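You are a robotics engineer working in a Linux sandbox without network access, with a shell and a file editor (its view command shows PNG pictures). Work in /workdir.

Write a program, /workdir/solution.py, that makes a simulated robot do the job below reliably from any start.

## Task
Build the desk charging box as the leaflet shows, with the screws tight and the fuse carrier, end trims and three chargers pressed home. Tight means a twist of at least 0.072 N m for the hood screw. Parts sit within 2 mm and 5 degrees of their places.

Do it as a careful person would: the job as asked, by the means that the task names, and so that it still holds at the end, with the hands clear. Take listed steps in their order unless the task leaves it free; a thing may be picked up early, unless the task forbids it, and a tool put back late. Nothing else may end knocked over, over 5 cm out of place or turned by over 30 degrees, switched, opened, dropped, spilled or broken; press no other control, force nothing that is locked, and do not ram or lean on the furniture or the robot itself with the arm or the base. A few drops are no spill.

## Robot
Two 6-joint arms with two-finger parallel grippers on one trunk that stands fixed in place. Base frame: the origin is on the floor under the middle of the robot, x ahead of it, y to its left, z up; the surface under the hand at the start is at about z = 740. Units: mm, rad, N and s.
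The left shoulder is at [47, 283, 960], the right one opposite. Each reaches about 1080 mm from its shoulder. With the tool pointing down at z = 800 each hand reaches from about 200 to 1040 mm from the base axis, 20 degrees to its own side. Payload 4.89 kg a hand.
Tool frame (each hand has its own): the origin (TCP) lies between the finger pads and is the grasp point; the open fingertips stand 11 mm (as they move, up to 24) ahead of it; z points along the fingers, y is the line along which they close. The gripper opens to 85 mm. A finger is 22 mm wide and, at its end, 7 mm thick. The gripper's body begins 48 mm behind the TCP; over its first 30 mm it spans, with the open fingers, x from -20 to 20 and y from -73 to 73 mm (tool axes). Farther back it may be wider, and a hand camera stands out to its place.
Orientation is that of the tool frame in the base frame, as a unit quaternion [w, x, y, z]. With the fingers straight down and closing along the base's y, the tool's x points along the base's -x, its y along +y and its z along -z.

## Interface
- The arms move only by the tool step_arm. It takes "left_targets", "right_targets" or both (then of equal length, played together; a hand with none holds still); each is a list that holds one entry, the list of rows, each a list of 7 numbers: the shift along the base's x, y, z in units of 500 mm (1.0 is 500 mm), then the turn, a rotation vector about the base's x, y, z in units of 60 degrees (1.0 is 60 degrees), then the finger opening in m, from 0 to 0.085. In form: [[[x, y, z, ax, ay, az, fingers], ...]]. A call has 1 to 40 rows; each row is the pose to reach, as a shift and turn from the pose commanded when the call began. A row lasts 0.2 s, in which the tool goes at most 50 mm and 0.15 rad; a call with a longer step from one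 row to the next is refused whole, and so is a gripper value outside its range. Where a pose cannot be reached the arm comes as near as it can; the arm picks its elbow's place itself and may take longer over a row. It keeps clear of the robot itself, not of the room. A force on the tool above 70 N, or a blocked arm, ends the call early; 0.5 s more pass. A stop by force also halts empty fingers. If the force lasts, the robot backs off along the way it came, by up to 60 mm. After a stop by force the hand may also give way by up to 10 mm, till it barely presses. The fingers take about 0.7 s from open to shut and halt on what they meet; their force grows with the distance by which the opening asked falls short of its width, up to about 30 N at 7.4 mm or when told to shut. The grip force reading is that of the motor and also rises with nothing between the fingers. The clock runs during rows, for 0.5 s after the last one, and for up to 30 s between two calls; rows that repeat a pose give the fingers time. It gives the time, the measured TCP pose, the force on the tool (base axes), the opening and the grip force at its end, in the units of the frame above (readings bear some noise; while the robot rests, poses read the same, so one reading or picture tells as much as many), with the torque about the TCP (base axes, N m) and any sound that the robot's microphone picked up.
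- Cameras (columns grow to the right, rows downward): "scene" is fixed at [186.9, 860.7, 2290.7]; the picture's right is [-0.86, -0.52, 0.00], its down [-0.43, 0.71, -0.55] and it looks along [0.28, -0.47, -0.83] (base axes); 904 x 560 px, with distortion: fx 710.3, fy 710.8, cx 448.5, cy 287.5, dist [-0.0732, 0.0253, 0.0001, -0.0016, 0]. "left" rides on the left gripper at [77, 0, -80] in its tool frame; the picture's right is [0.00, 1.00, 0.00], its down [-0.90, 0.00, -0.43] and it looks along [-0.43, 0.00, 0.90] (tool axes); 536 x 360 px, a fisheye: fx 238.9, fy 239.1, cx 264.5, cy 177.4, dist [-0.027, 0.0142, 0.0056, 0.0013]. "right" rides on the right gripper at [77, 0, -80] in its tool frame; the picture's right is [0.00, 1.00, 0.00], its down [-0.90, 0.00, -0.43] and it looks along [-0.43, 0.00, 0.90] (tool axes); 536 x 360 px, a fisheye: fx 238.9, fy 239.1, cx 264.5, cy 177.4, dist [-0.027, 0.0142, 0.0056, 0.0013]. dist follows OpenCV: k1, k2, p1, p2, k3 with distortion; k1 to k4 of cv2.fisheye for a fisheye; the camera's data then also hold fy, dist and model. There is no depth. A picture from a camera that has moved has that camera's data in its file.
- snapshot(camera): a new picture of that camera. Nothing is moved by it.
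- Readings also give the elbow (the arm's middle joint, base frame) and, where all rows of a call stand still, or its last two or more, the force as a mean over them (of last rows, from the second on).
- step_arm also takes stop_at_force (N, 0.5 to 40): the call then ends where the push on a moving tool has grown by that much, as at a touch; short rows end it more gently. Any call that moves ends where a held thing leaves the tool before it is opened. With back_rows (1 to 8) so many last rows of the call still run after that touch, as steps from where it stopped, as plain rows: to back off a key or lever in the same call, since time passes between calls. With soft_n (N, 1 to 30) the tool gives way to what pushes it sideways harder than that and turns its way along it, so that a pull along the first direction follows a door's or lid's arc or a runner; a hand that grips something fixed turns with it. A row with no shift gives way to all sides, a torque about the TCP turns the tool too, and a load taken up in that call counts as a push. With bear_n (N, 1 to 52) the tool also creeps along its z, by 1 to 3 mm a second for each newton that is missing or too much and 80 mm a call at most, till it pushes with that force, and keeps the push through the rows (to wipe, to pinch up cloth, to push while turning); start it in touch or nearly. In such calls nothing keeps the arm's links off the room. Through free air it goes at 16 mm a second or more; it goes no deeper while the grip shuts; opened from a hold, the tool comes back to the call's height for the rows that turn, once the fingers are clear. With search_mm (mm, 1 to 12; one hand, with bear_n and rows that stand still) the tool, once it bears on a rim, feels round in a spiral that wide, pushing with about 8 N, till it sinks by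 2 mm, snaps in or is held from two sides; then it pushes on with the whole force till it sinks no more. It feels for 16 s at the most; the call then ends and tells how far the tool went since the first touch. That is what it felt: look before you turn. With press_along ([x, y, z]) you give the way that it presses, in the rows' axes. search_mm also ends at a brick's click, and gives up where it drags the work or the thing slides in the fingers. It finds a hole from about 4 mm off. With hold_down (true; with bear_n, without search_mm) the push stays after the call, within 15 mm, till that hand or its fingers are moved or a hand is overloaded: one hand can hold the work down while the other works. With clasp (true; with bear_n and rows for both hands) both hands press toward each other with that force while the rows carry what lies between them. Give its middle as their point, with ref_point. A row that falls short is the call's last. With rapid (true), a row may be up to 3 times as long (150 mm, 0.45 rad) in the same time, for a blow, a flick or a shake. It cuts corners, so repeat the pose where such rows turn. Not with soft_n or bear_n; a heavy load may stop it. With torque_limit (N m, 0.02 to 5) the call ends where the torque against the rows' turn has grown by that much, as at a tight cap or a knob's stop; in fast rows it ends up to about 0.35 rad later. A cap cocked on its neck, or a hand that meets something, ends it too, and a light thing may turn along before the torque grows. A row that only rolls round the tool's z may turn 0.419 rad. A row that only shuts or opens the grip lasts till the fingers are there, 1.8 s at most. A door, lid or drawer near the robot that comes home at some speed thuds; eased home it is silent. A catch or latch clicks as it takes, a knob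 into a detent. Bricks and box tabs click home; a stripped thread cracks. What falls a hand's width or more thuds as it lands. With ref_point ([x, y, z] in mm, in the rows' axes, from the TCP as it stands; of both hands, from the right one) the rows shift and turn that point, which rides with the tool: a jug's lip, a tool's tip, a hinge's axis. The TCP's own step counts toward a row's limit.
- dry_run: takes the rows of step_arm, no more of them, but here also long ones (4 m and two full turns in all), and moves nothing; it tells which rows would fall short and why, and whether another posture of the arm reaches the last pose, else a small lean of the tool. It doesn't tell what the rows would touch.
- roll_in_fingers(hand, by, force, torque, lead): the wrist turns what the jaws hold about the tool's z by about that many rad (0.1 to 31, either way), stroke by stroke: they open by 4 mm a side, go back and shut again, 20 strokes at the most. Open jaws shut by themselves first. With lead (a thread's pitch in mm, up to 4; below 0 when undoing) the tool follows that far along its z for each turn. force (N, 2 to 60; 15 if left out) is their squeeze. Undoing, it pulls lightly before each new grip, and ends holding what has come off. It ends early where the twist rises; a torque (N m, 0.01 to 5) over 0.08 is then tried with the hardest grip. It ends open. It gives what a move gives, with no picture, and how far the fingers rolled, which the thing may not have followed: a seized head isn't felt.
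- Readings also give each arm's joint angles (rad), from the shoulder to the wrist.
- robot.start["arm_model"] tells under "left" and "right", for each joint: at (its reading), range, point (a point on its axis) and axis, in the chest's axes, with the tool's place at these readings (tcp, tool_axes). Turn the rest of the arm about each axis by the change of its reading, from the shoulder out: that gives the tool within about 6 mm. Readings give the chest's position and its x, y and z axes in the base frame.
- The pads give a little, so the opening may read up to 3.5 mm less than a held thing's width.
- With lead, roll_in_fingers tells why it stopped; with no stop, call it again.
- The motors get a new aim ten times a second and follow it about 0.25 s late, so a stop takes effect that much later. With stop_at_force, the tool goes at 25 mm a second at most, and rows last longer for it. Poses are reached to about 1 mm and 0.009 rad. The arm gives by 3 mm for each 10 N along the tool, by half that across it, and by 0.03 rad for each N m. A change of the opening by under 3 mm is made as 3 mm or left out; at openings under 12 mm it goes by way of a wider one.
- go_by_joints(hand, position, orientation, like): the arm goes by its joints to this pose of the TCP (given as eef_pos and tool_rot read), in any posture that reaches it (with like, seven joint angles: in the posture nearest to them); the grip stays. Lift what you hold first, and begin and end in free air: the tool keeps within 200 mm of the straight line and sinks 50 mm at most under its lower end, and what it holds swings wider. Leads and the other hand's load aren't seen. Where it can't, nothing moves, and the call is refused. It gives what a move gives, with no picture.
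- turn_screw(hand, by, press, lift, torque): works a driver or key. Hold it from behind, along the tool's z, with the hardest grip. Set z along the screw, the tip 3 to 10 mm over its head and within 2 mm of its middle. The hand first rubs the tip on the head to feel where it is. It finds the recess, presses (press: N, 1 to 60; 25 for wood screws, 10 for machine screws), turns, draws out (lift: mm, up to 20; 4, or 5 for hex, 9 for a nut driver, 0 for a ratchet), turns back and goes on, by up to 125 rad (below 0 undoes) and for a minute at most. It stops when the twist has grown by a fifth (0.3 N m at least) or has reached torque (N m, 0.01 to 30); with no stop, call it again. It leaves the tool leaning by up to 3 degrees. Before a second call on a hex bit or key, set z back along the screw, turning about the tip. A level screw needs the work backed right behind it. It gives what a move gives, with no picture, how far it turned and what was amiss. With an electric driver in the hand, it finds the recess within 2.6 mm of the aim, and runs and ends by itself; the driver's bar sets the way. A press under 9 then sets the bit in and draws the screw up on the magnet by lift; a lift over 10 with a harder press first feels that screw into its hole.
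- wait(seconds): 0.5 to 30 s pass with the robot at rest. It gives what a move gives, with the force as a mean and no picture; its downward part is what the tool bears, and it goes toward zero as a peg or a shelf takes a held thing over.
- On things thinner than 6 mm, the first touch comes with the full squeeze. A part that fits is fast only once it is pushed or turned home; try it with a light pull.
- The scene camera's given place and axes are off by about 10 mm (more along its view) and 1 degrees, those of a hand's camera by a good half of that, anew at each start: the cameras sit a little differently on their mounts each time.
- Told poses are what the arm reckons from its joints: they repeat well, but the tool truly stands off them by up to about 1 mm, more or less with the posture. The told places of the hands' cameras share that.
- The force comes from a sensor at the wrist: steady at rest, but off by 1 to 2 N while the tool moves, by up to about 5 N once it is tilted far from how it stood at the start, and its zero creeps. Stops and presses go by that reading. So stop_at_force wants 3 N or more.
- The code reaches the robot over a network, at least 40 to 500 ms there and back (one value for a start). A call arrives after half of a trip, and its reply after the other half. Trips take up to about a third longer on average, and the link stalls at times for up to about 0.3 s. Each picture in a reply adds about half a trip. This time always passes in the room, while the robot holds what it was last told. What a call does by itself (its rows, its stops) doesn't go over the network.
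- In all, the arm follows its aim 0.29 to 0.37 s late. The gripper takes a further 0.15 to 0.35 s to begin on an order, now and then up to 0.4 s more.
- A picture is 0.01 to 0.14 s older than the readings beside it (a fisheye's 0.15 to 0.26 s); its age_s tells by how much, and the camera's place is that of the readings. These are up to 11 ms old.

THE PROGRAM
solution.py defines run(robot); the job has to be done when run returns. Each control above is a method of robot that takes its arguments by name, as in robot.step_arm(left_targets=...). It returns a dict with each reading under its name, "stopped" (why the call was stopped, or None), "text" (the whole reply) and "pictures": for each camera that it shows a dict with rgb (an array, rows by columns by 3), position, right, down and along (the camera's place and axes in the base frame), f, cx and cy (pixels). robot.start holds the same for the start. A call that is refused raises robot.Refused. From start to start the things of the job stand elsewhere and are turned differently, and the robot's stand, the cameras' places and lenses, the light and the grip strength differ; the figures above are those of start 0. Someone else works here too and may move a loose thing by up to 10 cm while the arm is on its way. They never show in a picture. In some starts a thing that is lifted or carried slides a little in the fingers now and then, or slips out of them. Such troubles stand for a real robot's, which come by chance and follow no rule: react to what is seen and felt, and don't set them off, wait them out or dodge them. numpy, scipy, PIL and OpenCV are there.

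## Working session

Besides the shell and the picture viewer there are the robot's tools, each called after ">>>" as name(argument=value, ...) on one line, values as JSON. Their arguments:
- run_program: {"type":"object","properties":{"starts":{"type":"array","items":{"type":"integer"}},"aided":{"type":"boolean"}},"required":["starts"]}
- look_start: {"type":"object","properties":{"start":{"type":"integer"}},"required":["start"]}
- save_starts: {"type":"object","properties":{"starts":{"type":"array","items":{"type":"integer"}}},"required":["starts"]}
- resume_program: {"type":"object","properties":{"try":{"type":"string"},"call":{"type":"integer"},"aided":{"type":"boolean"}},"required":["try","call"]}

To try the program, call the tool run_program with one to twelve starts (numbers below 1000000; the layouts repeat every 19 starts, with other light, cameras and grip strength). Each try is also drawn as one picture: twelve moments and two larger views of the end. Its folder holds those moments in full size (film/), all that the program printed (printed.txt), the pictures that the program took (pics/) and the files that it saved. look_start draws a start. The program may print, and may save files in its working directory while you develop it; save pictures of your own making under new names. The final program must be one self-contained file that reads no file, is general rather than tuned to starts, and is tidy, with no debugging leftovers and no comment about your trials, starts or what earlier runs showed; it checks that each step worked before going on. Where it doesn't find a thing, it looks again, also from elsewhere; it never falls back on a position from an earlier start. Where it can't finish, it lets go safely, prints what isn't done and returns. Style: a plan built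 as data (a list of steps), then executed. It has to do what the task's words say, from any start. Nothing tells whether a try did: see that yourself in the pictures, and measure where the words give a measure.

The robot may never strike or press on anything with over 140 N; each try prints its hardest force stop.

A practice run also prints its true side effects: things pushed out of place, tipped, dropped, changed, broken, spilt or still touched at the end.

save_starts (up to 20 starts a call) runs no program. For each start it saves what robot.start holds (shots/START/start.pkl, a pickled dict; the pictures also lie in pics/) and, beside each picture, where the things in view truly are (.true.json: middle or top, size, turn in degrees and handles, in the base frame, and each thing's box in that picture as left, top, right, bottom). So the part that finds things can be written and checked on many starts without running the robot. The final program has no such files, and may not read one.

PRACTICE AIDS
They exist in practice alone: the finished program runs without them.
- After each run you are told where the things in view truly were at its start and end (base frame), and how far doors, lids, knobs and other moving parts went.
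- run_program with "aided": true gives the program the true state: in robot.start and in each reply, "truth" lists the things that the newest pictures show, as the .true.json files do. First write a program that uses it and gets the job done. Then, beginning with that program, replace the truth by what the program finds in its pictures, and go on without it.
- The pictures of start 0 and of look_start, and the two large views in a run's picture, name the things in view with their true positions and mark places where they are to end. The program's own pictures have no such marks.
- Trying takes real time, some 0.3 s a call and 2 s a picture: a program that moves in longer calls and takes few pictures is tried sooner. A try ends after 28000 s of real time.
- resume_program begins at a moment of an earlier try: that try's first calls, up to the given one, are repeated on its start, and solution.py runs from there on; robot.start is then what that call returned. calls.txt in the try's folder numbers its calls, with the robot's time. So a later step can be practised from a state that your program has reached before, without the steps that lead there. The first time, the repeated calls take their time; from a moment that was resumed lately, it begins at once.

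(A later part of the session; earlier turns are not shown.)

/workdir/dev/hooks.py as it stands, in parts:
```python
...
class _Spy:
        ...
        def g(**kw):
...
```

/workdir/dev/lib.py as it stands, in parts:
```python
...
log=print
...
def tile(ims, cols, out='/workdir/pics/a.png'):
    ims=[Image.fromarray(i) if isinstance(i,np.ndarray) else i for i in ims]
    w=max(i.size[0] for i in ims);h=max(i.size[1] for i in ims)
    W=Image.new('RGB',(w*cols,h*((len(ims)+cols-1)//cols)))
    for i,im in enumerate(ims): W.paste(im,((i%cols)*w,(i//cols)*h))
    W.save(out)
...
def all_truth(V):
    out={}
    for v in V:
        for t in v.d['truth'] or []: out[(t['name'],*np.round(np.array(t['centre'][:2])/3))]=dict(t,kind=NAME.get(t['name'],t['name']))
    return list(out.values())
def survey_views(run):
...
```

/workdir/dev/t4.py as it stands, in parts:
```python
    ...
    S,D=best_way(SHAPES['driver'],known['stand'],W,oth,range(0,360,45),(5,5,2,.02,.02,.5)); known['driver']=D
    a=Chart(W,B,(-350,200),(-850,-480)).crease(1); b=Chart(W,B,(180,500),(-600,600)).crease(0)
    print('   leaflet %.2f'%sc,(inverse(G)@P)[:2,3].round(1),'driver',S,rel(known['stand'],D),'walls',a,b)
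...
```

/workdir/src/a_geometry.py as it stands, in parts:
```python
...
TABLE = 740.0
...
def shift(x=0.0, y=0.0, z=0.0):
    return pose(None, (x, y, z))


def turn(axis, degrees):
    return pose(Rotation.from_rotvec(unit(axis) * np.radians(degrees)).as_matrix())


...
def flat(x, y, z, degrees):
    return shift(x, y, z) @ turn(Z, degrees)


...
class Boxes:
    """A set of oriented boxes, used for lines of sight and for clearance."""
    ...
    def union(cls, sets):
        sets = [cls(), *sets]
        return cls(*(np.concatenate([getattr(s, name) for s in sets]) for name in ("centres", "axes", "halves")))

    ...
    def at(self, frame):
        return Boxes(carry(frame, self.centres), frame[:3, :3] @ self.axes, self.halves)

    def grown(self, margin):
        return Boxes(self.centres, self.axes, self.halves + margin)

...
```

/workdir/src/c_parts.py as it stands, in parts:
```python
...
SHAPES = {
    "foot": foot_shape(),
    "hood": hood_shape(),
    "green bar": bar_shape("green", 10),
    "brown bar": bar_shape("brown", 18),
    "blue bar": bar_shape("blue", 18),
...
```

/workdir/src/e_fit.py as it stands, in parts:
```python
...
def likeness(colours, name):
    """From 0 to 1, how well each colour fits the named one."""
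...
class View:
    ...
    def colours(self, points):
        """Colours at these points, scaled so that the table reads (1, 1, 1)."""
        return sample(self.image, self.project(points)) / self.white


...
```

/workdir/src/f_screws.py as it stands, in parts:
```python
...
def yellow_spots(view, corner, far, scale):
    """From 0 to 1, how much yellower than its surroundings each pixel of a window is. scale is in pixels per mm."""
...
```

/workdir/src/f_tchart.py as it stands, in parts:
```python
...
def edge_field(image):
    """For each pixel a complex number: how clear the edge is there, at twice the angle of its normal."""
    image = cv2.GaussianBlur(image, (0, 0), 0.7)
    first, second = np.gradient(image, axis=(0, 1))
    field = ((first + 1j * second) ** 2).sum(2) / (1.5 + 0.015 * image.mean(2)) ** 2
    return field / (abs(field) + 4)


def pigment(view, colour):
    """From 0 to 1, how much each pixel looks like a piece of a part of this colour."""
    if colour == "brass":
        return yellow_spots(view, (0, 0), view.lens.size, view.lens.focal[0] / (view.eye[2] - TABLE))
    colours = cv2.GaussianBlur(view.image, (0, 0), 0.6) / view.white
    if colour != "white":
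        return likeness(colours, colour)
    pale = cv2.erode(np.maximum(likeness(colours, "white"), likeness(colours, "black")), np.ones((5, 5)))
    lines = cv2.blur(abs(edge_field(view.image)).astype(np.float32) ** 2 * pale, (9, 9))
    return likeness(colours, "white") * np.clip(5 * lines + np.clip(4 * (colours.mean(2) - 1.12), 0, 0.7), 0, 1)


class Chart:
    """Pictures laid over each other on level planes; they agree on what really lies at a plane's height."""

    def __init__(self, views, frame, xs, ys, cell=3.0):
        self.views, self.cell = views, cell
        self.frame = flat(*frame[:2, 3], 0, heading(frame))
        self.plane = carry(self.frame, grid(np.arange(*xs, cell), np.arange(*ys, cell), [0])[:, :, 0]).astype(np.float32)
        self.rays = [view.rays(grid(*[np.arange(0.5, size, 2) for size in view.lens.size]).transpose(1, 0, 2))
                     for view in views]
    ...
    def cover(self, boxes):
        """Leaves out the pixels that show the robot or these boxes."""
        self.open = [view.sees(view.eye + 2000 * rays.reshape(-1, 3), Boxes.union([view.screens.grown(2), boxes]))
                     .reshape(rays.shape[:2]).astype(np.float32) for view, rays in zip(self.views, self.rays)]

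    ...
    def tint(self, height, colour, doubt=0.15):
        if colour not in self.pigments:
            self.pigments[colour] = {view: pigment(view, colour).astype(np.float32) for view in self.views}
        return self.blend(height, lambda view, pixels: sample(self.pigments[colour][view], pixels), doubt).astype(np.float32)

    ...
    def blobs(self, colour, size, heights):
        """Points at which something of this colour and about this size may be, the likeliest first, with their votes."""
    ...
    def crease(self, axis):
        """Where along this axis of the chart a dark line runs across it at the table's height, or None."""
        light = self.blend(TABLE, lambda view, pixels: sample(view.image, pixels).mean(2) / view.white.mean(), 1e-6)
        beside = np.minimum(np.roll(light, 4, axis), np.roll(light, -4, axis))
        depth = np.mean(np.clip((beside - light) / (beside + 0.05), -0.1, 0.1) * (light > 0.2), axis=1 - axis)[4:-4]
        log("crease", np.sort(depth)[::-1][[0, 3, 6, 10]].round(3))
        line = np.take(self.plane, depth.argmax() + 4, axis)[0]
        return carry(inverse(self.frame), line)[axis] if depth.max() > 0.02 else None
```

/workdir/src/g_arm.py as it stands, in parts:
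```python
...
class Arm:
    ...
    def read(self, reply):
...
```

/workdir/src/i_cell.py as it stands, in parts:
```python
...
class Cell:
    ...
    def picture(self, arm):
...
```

```bash
cd /workdir; python3 - <<'E'
p='src/f_tchart.py'; s=open(p).read()
a=s.index('        depth = np.mean(np.clip((beside'); b=s.index('        log("crease"')
s=s[:a]+'''        seen = np.minimum(light, beside) > 0.1
        depth = np.clip((beside - light) / (beside + 0.05), 0, 0.1) * seen
        depth = (depth.sum(1 - axis) / (seen.sum(1 - axis) + 60))[4:-4]
'''+s[b:]
open(p,'w').write(s)
p='dev/t4.py'; s=open(p).read()
s=s.replace("a=Chart(W,B,(-350,200),(-850,-480)).crease(1); b=Chart(W,B,(180,500),(-600,600)).crease(0)","a=Chart(W,B,(-350,200),(-850,-480)).crease(1); C=Chart(W,B,(180,500),(-600,600)); C.cover(Boxes.union([SHAPES[k].bulk.at(p).grown(8) for k,p in known.items()])); b=C.crease(0) or 321.1")
open(p,'w').write(s)
E
cd dev; export OMP_NUM_THREADS=1; python3 t4.py 19 20 21 22 23 24 > /tmp/a.txt 2>&1 &  python3 t4.py 25 26 27 28 29 30 > /tmp/b.txt 2>&1; wait; cat /tmp/a.txt /tmp/b.txt | grep -v "^crease" | sed 's/\([0-9]\.[0-9][0-9]\)[0-9]*/\1/g' | cut -c1-420 | grep -v "^   [0-9]*s" | awk '/^     /{printf "%s |", $0; next}{print}' | sed 's/  */ /g'; grep -h crease /tmp/a.txt | head -8
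```

```text
19 [162. 166. 159.] [166. 165. 156.]
 bar bo 0.23 [0.44 0.41] (80 -1 -0) | module 0.35 [0.54] (3 344 3) | tray 0.33 [0.37 0.25 0.49 0.28] (-35 -347 -0) | stand 0.42 [0.71] (135 -295 0) | foot 0.69 [0.64 0.35] d1/0 | hood 0.51 [0.73 0.61] d2/0 | green 0.54 [0.47] d2/1 | brown 0.67 [0.48] d2/1 | blue b 0.65 [0.31] d4/2
 leaflet 0.77 [181.9 -0.8] driver [0.6 0.16 0.16 0.24 0.53 0.17 0.21 0.27] [ 0.79 -0.15 -0.05] [-0.1 -0.3 0.2] walls -651.99 318.00
 orange 1 0.76(2) 0.37(29) 0.36(27) 0.32(27) 0.24(30) 0.17X 0.14X 0.09X | blue 1 0.81(3) 0.46(29) 0.36X 0.36X 0.35X 0.25X 0.13X 0.09X | black 3 0.75(4) 0.75(13) 0.73(3) 0.64(29) 0.59(18) 0.55X 0.52X 0.50X | red 1 0.82(3) 0.61(12) 0.50(16) 0.48(18) 0.34(17) 0.33(17) 0.20X 0.19(18) | white 4 0.81(5) 0.72(10) 0.70(10) 0.69(26) 0.69X 0.68(15) 0.68X 0.65(24) | brass 4 0.53(2) 0.53(3) 0.52(0) 0.52(1) 0.27(8) 0.25(10) 0.24(6) 0.23(9) |20 [140. 138. 134.] [144. 146. 140.]
 bar bo 0.34 [0.48 0.43] (82 1 -0) | module 0.24 [0.52] (-5 343 1) | tray 0.39 [0.35 0.23 0.4 0.24] (-33 -344 0) | stand 0.32 [0.31] (133 -345 174) | foot 0.65 [0.69 0.39] d1/0 | hood 0.59 [0.78 0.64] d1/0 | green 0.33 [0.61] d1/0 | brown 0.52 [0.7] d1/0 | blue b 0.30 [0.22] d4/2
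 leaflet 0.76 [182.6 -0.1] driver [0.13 0.15 0.13 0.15 0.36 0.14 0.09 0.11] [-13.83 1.19 -0.62] [ 0.4 0. -177.7] walls -654.99 317.99
 orange 1 0.81(4) 0.48(25) 0.41(27) 0.39X 0.33X 0.29X 0.12X 0.09X | blue 1 0.76(4) 0.34(29) 0.32X 0.30X 0.29X 0.12X 0.09X | black 1 0.70X 0.69(15) 0.67X 0.63(23) 0.61(18) 0.61X 0.53X 0.50X | red 1 0.72(3) 0.46(13) 0.34(16) 0.29(14) 0.27(18) 0.15(16) 0.14(26) | white 3 0.80(4) 0.78(6) 0.75(6) 0.71X 0.69X 0.68X 0.68X 0.68X | brass 4 0.59(3) 0.55(3) 0.52(1) 0.52(2) 0.36(5) 0.36(5) 0.30(11) 0.29(10) |21 [167. 164. 152.] [130. 132. 124.]
 bar bo 0.26 [0.44 0.4 ] (81 -0 -0) | module 0.37 [0.55] (3 344 0) | tray 0.34 [0.33 0.2 0.43 0.24] (-34 -345 -0) | stand 0.35 [0.73] (143 -331 175) | foot 0.64 [0.69 0.39] d0/0 | hood 0.56 [0.77 0.64] d0/0 | green 0.49 [0.68] d0/0 | brown 0.64 [0.67] d1/0 | blue b 0.49 [0.28] d3/2
 leaflet 0.75 [182.7 -0.9] driver [0.49 0.1 0.15 0.16 0.53 0.16 0.16 0.16] [-0.5 -0.12 0.72] [ 0.7 0.2 179. ] walls -655.00 320.99
 orange 1 0.79(4) 0.59(25) 0.50X 0.35(27) 0.31(29) 0.30X 0.28(28) 0.21X | blue 1 0.83(1) 0.41X 0.37X 0.33X 0.32X 0.29X 0.11X | black 3 0.76(6) 0.73(3) 0.69(9) 0.62X 0.60(22) 0.60(23) 0.60X 0.56(24) | red 1 0.83(5) 0.59(10) 0.43(15) 0.36(13) 0.34(19) 0.26(21) 0.21(20) 0.15(26) | white 4 0.79(1) 0.78(15) 0.75(8) 0.71X 0.69X 0.69X 0.67(18) 0.65X | brass 4 0.58(4) 0.57(2) 0.51(1) 0.50(1) 0.48(4) 0.39(7) 0.35(13) 0.32(7) |22 [156. 152. 143.] [154. 153. 146.]
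 bar bo 0.29 [0.44 0.39] (81 0 -0) | module 0.33 [0.54] (2 345 -0) | tray 0.40 [0.32 0.22 0.4 0.2 ] (-32 -344 -0) | stand 0.33 [0.71] (168 -356 2) | foot 0.62 [0.62 0.37] d0/0 | hood 0.54 [0.74 0.61] d1/0 | green 0.46 [0.58] d1/0 | brown 0.61 [0.63] d1/0 | blue b 0.44 [0.29] d3/2
 leaflet 0.78 [182. 0.1] driver [0.61 0.14 0.16 0.18 0.34 0.15 0.21 0.19] [-0.05 0.25 -0.15] [ 0.1 0.1 -0.1] walls -654.99 318.00
 orange 1 0.74(8) 0.60(21) 0.44(25) 0.34(28) 0.28X 0.28X 0.16X 0.14X | blue 1 0.84(1) 0.36X 0.34X 0.31X 0.30X 0.28X 0.09X | black 3 0.75(0) 0.74(1) 0.68(22) 0.60(16) 0.50X 0.49X 0.49(20) 0.48X | red 1 0.73(4) 0.49(11) 0.38(14) 0.35(19) 0.29(14) 0.23(19) 0.15(21) 0.12X | white 5 0.76(10) 0.76(2) 0.75(2) 0.71(20) 0.70(27) 0.70(17) 0.66X 0.66X | brass 4 0.59(5) 0.56(4) 0.54(1) 0.54(2) 0.39(7) 0.33(6) 0.30(4) 0.30(13) |23 [151. 154. 146.] [183. 183. 172.]
 bar bo 0.22 [0.41 0.45] (82 -0 -0) | module 0.29 [0.53] (-2 354 2) | tray 0.35 [0.35 0.22 0.47 0.22] (-11 -337 2) | stand 0.34 [0.71] (184 -295 26) | foot 0.65 [0.72 0.42] d0/0 | hood 0.51 [0.74 0.62] d0/0 | green 0.59 [0.54] d0/1 | brown 0.66 [0.42] d2/2 | blue b 0.68 [0.26] d5/0
 leaflet 0.78 [194.6 14.4] driver [0.66 0.17 0.27 0.28 0.3 0.2 0.25 0.26] [ 0.78 -1.16 0.16] [-0.2 -0.5 -0.1] walls -649.00 317.99
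 orange 1 0.68(13) 0.63(16) 0.38(23) 0.24(28) 0.21X 0.16X 0.09X | blue 1 0.84(2) 0.43X 0.36X 0.35X 0.34X 0.30X 0.10X | black 1 0.76(9) 0.75X 0.73X 0.55(24) 0.54(21) 0.52X 0.51X 0.49X | red 1 0.80(4) 0.45(17) 0.43(11) 0.42(16) 0.37(19) 0.35(14) 0.21(29) 0.20(19) | white 3 0.76(1) 0.76(7) 0.75(13) 0.72(25) 0.72X 0.70X 0.68X 0.65X | brass 4 0.57(4) 0.56(0) 0.56(1) 0.53(3) 0.40(5) 0.28(6) 0.27(8) 0.24(12) |24 [133. 130. 116.] [146. 136. 117.]
 bar bo 0.34 [0.46 0.41] (81 -0 -0) | module 0.33 [0.53] (2 344 -180) | tray 0.38 [0.36 0.21 0.42 0.22] (-34 -345 0) | stand 0.30 [0.67] (172 -297 16) | foot 0.62 [0.69 0.39] d1/0 | hood 0.58 [0.75 0.61] d1/0 | green 0.30 [0.58] d1/0 | brown 0.49 [0.64] d1/0 | blue b 0.27 [0.22] d5/2
 leaflet 0.70 [182.5 -0.7] driver [0.6 0.24 0.17 0.24 0.16 0.16 0.2 0.21] [ 0.7 -0.21 0.47] [-0. -0.4 -0.2] walls -654.99 318.00
 orange 1 0.58(10) 0.48(19) 0.26(26) 0.24(29) 0.24X | blue 1 0.83(1) 0.34X 0.32X 0.30X 0.29X 0.11X | black 1 0.76(9) 0.70X 0.68X 0.65(29) 0.54X 0.54X 0.51X 0.47(21) | red 1 0.83(4) 0.60(11) 0.47(17) 0.38(14) 0.31(19) 0.31(16) 0.19(22) 0.11X | white 3 0.80(1) 0.78(3) 0.74X 0.71(2) 0.71X 0.70X 0.69X 0.69X | brass 4 0.57(4) 0.54(1) 0.53(1) 0.53(0) 0.30(12) 0.27(5) 0.26(10) 0.25(8) |25 [150. 146. 144.] [159. 153. 145.]
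 bar bo 0.33 [0.4 0.36] (81 1 0) | module 0.31 [0.48] (3 345 -0) | tray 0.38 [0.31 0.23 0.37 0.22] (-34 -344 0) | stand 0.32 [0.64] (171 -322 166) | foot 0.62 [0.58 0.35] d1/0 | hood 0.57 [0.74 0.61] d2/0 | green 0.28 [0.54] d1/0 | brown 0.53 [0.62] d1/0 | blue b 0.24 [0.2] d4/2
 leaflet 0.75 [182.5 -0. ] driver [0.5 0.13 0.14 0.15 0.55 0.15 0.14 0.16] [-1.49 -0.96 -0.83] [ -0.5 -0.2 -179.4] walls -654.99 317.99
 orange 1 0.59(10) 0.57(18) 0.28(24) 0.23X 0.19(28) 0.16X 0.08X 0.08X | blue 1 0.83(3) 0.35(30) 0.32X 0.30X 0.29X 0.19X 0.11X | black 2 0.67X 0.66(5) 0.64(15) 0.63(20) 0.60(21) 0.50X 0.47X 0.47X | red 1 0.84(6) 0.61(10) 0.43(13) 0.38(20) 0.36(19) 0.30(15) 0.21(27) 0.21(21) | white 3 0.80(3) 0.79(9) 0.75(9) 0.74X 0.73X 0.72(27) 0.70X 0.70X | brass 4 0.49(2) 0.49(3) 0.47(5) 0.46(1) 0.34(11) 0.33(6) 0.30(10) 0.29(7) |26 [138. 139. 131.] [165. 165. 156.]
 bar bo 0.26 [0.43 0.39] (81 -0 0) | module 0.30 [0.54] (4 344 3) | tray 0.37 [0.33 0.22 0.42 0.2 ] (-33 -344 0) | stand 0.30 [0.69] (148 -367 -1) | foot 0.67 [0.69 0.38] d1/0 | hood 0.55 [0.72 0.6 ] d0/0 | green 0.44 [0.59] d0/0 | brown 0.63 [0.6] d0/0 | blue b 0.49 [0.27] d3/2
 leaflet 0.80 [182.5 0.1] driver [0.6 0.14 0.16 0.17 0.52 0.14 0.22 0.2 ] [ 0.39 0.08 -0.15] [ 0.1 -0.1 -0.4] walls -651.99 321.00
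 orange 1 0.75(8) 0.61(20) 0.38(25) 0.34X 0.32(27) 0.19X 0.13X 0.13X | blue 1 0.82(3) 0.47X 0.36X 0.34X 0.27X 0.17X 0.12X 0.10X | black 3 0.79(7) 0.73(1) 0.73(11) 0.60(21) 0.59(22) 0.54(21) 0.49X 0.48X | red 1 0.84(6) 0.58(10) 0.43(12) 0.38(16) 0.31(18) 0.28(20) 0.23(20) 0.13(29) | white 3 0.78(12) 0.77(2) 0.77(3) 0.72X 0.72(25) 0.71X 0.70X 0.69X | brass 4 0.57(1) 0.56(1) 0.54(0) 0.52(3) 0.37(6) 0.33(7) 0.28(11) 0.24(8) |27 [128. 134. 136.] [132. 142. 138.]
 bar bo 0.31 [0.48 0.41] (81 -0 0) | module 0.35 [0.55] (3 344 0) | tray 0.39 [0.36 0.21 0.41 0.25] (-32 -345 0) | stand 0.32 [0.72] (174 -301 2) | foot 0.57 [0.71 0.4 ] d1/0 | hood 0.58 [0.75 0.63] d0/0 | green 0.32 [0.6] d0/0 | brown 0.51 [0.7] d1/0 | blue b 0.32 [0.22] d4/2
 leaflet 0.69 [181.8 -0.8] driver [0.64 0.16 0.19 0.21 0.27 0.17 0.2 0.21] [-0.14 0.07 1.27] [-0. -0.4 -0.3] walls -655.00 320.99
 orange 1 0.67(1) 0.38(28) 0.36(29) 0.24(28) 0.23(30) 0.15X 0.14X | blue 1 0.74(2) 0.33X 0.33X 0.24X 0.23X 0.16X 0.11X | black 2 0.70X 0.69(1) 0.68(13) 0.65(21) 0.56(27) 0.56X 0.53(24) 0.53X | red 1 0.73(5) 0.53(10) 0.44(13) 0.39(20) 0.21(15) 0.19(20) 0.17(21) 0.14(29) | white 3 0.79(9) 0.77(5) 0.75(10) 0.73X 0.73(27) 0.73X 0.73X 0.71X | brass 4 0.57(0) 0.56(3) 0.52(1) 0.38(10) 0.36(5) 0.31(3) 0.28(8) 0.26(8) |28 [147. 148. 143.] [145. 144. 138.]
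 bar bo 0.31 [0.31 0.29] (76 -0 -0) | module 0.32 [0.49] (3 343 0) | tray 0.40 [0.33 0.23 0.41 0.22] (-33 -344 -0) | stand 0.37 [0.64] (167 -291 2) | foot 0.69 [0.69 0.4 ] d1/0 | hood 0.56 [0.76 0.62] d1/0 | green 0.44 [0.64] d1/0 | brown 0.58 [0.67] d1/0 | blue b 0.47 [0.31] d3/2
 leaflet 0.77 [181.9 -0.1] driver [0.57 0.15 0.17 0.19 0.27 0.15 0.21 0.2 ] [ 0.82 -1.24 -0.11] [-0.3 -0.4 -0.9] walls -652.00 324.00
 orange 1 0.80(5) 0.61(23) 0.48X 0.43(26) 0.43(28) 0.33X 0.13X 0.12X | blue 1 0.76(3) 0.34X 0.33X 0.28(30) 0.20X 0.20X 0.16X | black 1 0.75X 0.74X 0.70(9) 0.58(19) 0.50X 0.48X 0.48(26) 0.47X | red 1 0.80(3) 0.46(16) 0.43(18) 0.40(12) 0.35(14) 0.33(23) 0.16(27) 0.15X | white 3 0.82(4) 0.82(12) 0.80(9) 0.72(28) 0.69X 0.69X 0.62X 0.62X | brass 4 0.58(1) 0.56(1) 0.52(3) 0.52(3) 0.33(6) 0.33(8) 0.32(6) 0.24(16) |29 [134. 140. 147.] [138. 144. 143.]
 bar bo 0.21 [0.3 0.27] (75 -0 -0) | module 0.25 [0.48] (-5 354 5) | tray 0.36 [0.4 0.29 0.52 0.3 ] (-33 -345 0) | stand 0.25 [0.72] (176 -292 2) | foot 0.63 [0.65 0.38] d1/0 | hood 0.50 [0.71 0.61] d1/0 | green 0.56 [0.46] d2/1 | brown 0.65 [0.62] d1/0 | blue b 0.59 [0.37] d3/2
 leaflet 0.76 [181.7 -0.6] driver [0.56 0.19 0.22 0.34 0.48 0.18 0.24 0.35] [-1.2 -0.01 1.37] [-0. -0. -0.3] walls -654.99 329.99
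 orange 1 0.76(5) 0.62(24) 0.48X 0.39X 0.39(27) 0.22X 0.20X 0.17X | blue 1 0.82(2) 0.39X 0.37X 0.37X 0.28X 0.10X 0.09X | black 2 0.75(3) 0.75(8) 0.70X 0.64X 0.59X 0.58(26) 0.52X 0.52X | red 1 0.83(4) 0.63(12) 0.55(18) 0.55(14) 0.44(16) 0.40(19) 0.32(18) 0.14(26) | white 3 0.72(16) 0.72X 0.70(3) 0.70(17) 0.69X 0.69(22) 0.69X 0.69X | brass 4 0.55(3) 0.55(4) 0.50(1) 0.50(2) 0.37(5) 0.36(6) 0.35(11) 0.32(6) |30 [138. 132. 124.] [161. 163. 158.]
 bar bo 0.40 [0.48 0.43] (82 -0 0) | module 0.35 [0.53] (3 346 -0) | tray 0.44 [0.38 0.2 0.46 0.21] (-37 -344 10) | stand 0.30 [0.69] (170 -290 149) | foot 0.60 [0.64 0.38] d1/0 | hood 0.59 [0.77 0.62] d1/0 | green 0.31 [0.61] d0/0 | brown 0.49 [0.53] d1/1 | blue b 0.30 [0.25] d5/0
 leaflet 0.75 [182.6 1. ] driver [0.53 0.17 0.15 0.19 0.47 0.19 0.18 0.15] [-0.14 -0.46 0.22] [-0. 0.3 0.4] walls -654.99 317.99
 orange 1 0.73(9) 0.60(20) 0.33(28) 0.30(26) 0.28X 0.24X 0.10X 0.08X | blue 1 0.83(1) 0.52X 0.33X 0.31X 0.25X 0.24X | black 3 0.70(16) 0.67(2) 0.65(5) 0.62(25) 0.60(19) 0.53X 0.46(27) 0.45X | red 1 0.76(4) 0.54(11) 0.37(14) 0.35(14) 0.29(18) 0.24(18) 0.17(23) 0.11(27) | white 4 0.81(9) 0.77(6) 0.75(3) 0.73X 0.73(28) 0.71(14) 0.70X 0.69X | brass 4 0.72X 0.65X 0.60(4) 0.55(1) 0.55(1) 0.53(0) 0.49X 0.48(4) |crease [0.07 0.06 0.   0.  ]
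crease [0.06 0.03 0.   0.  ]
crease [0.07 0.06 0.   0.  ]
crease [0.06 0.03 0.   0.  ]
crease [0.07 0.06 0.   0.  ]
crease [0.05 0.03 0.   0.  ]
crease [0.07 0.07 0.   0.  ]
crease [0.05 0.03 0.   0.  ]
```

```bash
cd /workdir; python3 - <<'E'
p='src/f_tchart.py'; s=open(p).read()
a=s.index('    pale = cv2.erode('); b=s.index('class Chart')
s=s[:a]+'''    light = colours.mean(2)
    disc = cv2.getStructuringElement(cv2.MORPH_ELLIPSE, (2 * int(36 * view.lens.focal[0] / (view.eye[2] - TABLE)) + 1,) * 2)
    plain = np.maximum(likeness(colours, "white"), likeness(colours, "black"))
    table = cv2.medianBlur(np.clip(light * 128, 0, 255).astype(np.uint8), len(disc) * 2 + 1) / 128
    lines = cv2.blur(abs(edge_field(view.image)).astype(np.float32) ** 2 * cv2.erode(plain, np.ones((5, 5))), (9, 9))
    return likeness(colours, "white") * np.clip(5 * lines + np.clip(5 * (light / np.maximum(table, 0.85) - 1.05), 0, 0.7), 0, 1)


'''+s[b:]
open(p,'w').write(s)
E
cat > dev/t5.py <<'E'
from lib import *
ims=[]
for s in (30,29,23):
    V=survey_views(f'028_start{s}')
    for i in (5,1):
        ims+=[V[i].picture['rgb'],(np.clip(pigment(V[i],'white'),0,1)*255).astype(np.uint8)]
tile([Image.fromarray(i).convert('RGB').resize((402,270)) for i in ims],4)
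E
cd dev; python3 t5.py
```

```text
(no output)
```

View /workdir/pics/a.png

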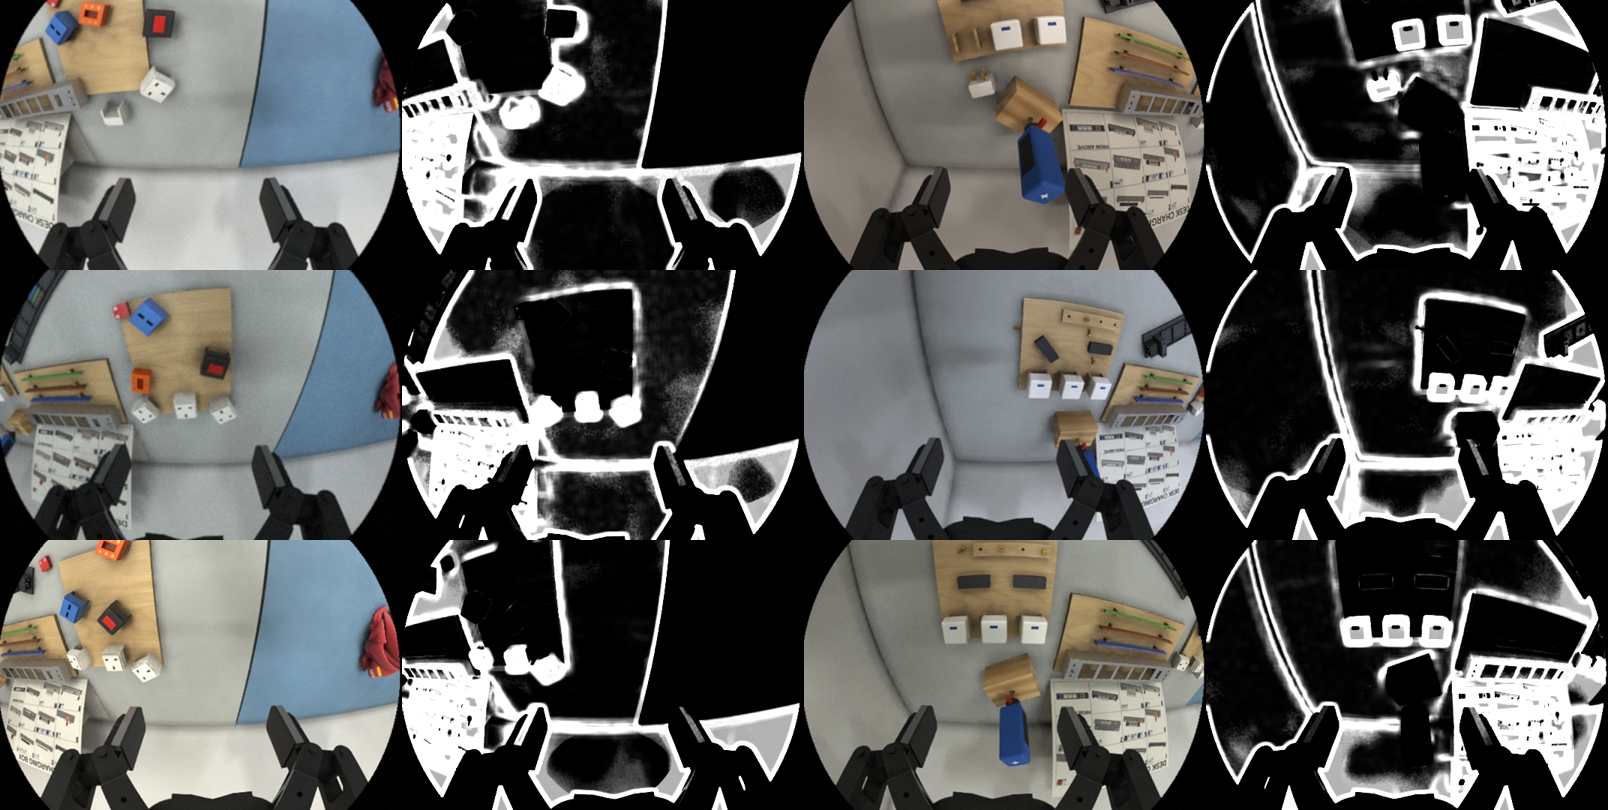

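```bash
cd /workdir; python3 - <<'E'
p='src/f_tchart.py'; s=open(p).read()
a=s.index('    light = colours.mean(2)\n'); b=s.index('class Chart')
s=s[:a]+'''    light, pale = colours.mean(2), likeness(colours, "white")
    table = cv2.blur(light * pale, (91, 91)) / (cv2.blur(pale, (91, 91)) + 1e-3)
    plain = cv2.erode(np.maximum(pale, likeness(colours, "black")), np.ones((7, 7)))
    lines = cv2.blur(abs(edge_field(view.image)).astype(np.float32) ** 4 * plain, (9, 9))
    marked = pale * np.clip(4 * lines + np.clip(5 * (light / (table + 1e-3) - 1.06), 0, 0.8), 0, 1)
    disc = cv2.getStructuringElement(cv2.MORPH_ELLIPSE, (2 * int(9 * scale) + 1,) * 2)
    return cv2.morphologyEx(cv2.morphologyEx(marked, cv2.MORPH_CLOSE, disc[2:-2, 2:-2]), cv2.MORPH_OPEN, disc)


'''+s[b:]
s=s.replace('''    if colour == "brass":
        return yellow_spots(view, (0, 0), view.lens.size, view.lens.focal[0] / (view.eye[2] - TABLE))
''','''    scale = view.lens.focal[0] / (view.eye[2] - TABLE)
    if colour == "brass":
        return yellow_spots(view, (0, 0), view.lens.size, scale)
''')
open(p,'w').write(s)
E
cat > dev/t5.py <<'E'
from lib import *
ims=[]
for s in (30,29,23,22):
    V=survey_views(f'028_start{s}')[:8]; T=all_truth(V); g=[t for t in T if t['kind']=='green bar'][0]; G=flat(*g['centre'][:2],740,0); h=[t for t in T if t['kind']=='hood'][0]
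    ch=Chart(V,G,(-380,380),(-630,630)); ch.cover(Boxes.union([SHAPES['leaflet'].bulk.at(G@shift(182)@turn(Y,30)),SHAPES['hood'].bulk.at(flat(*h['centre'][:2],752,h['yaw']))]).grown(5))
    for col in ('white','black'):
        m=np.max([cv2.GaussianBlur(ch.tint(z,col,.6),(0,0),3) for z in (762,776,790)],0); ims.append(Image.fromarray((m[::-1,::-1]*255).astype(np.uint8)).convert('RGB'))
    print(s,[round(float(v),2) for v,p in ch.blobs('white',45,(762,776,790))])
tile(ims,4)
E
cd dev; python3 t5.py
```

```text
30 [0.81, 0.76, 0.75, 0.73, 0.72, 0.71, 0.62, 0.58]
29 [0.74, 0.73, 0.72, 0.71, 0.69, 0.69, 0.69, 0.67]
23 [0.76, 0.76, 0.76, 0.73, 0.73, 0.71, 0.7, 0.68]
22 [0.78, 0.75, 0.75, 0.72, 0.7, 0.7, 0.63, 0.63]
```

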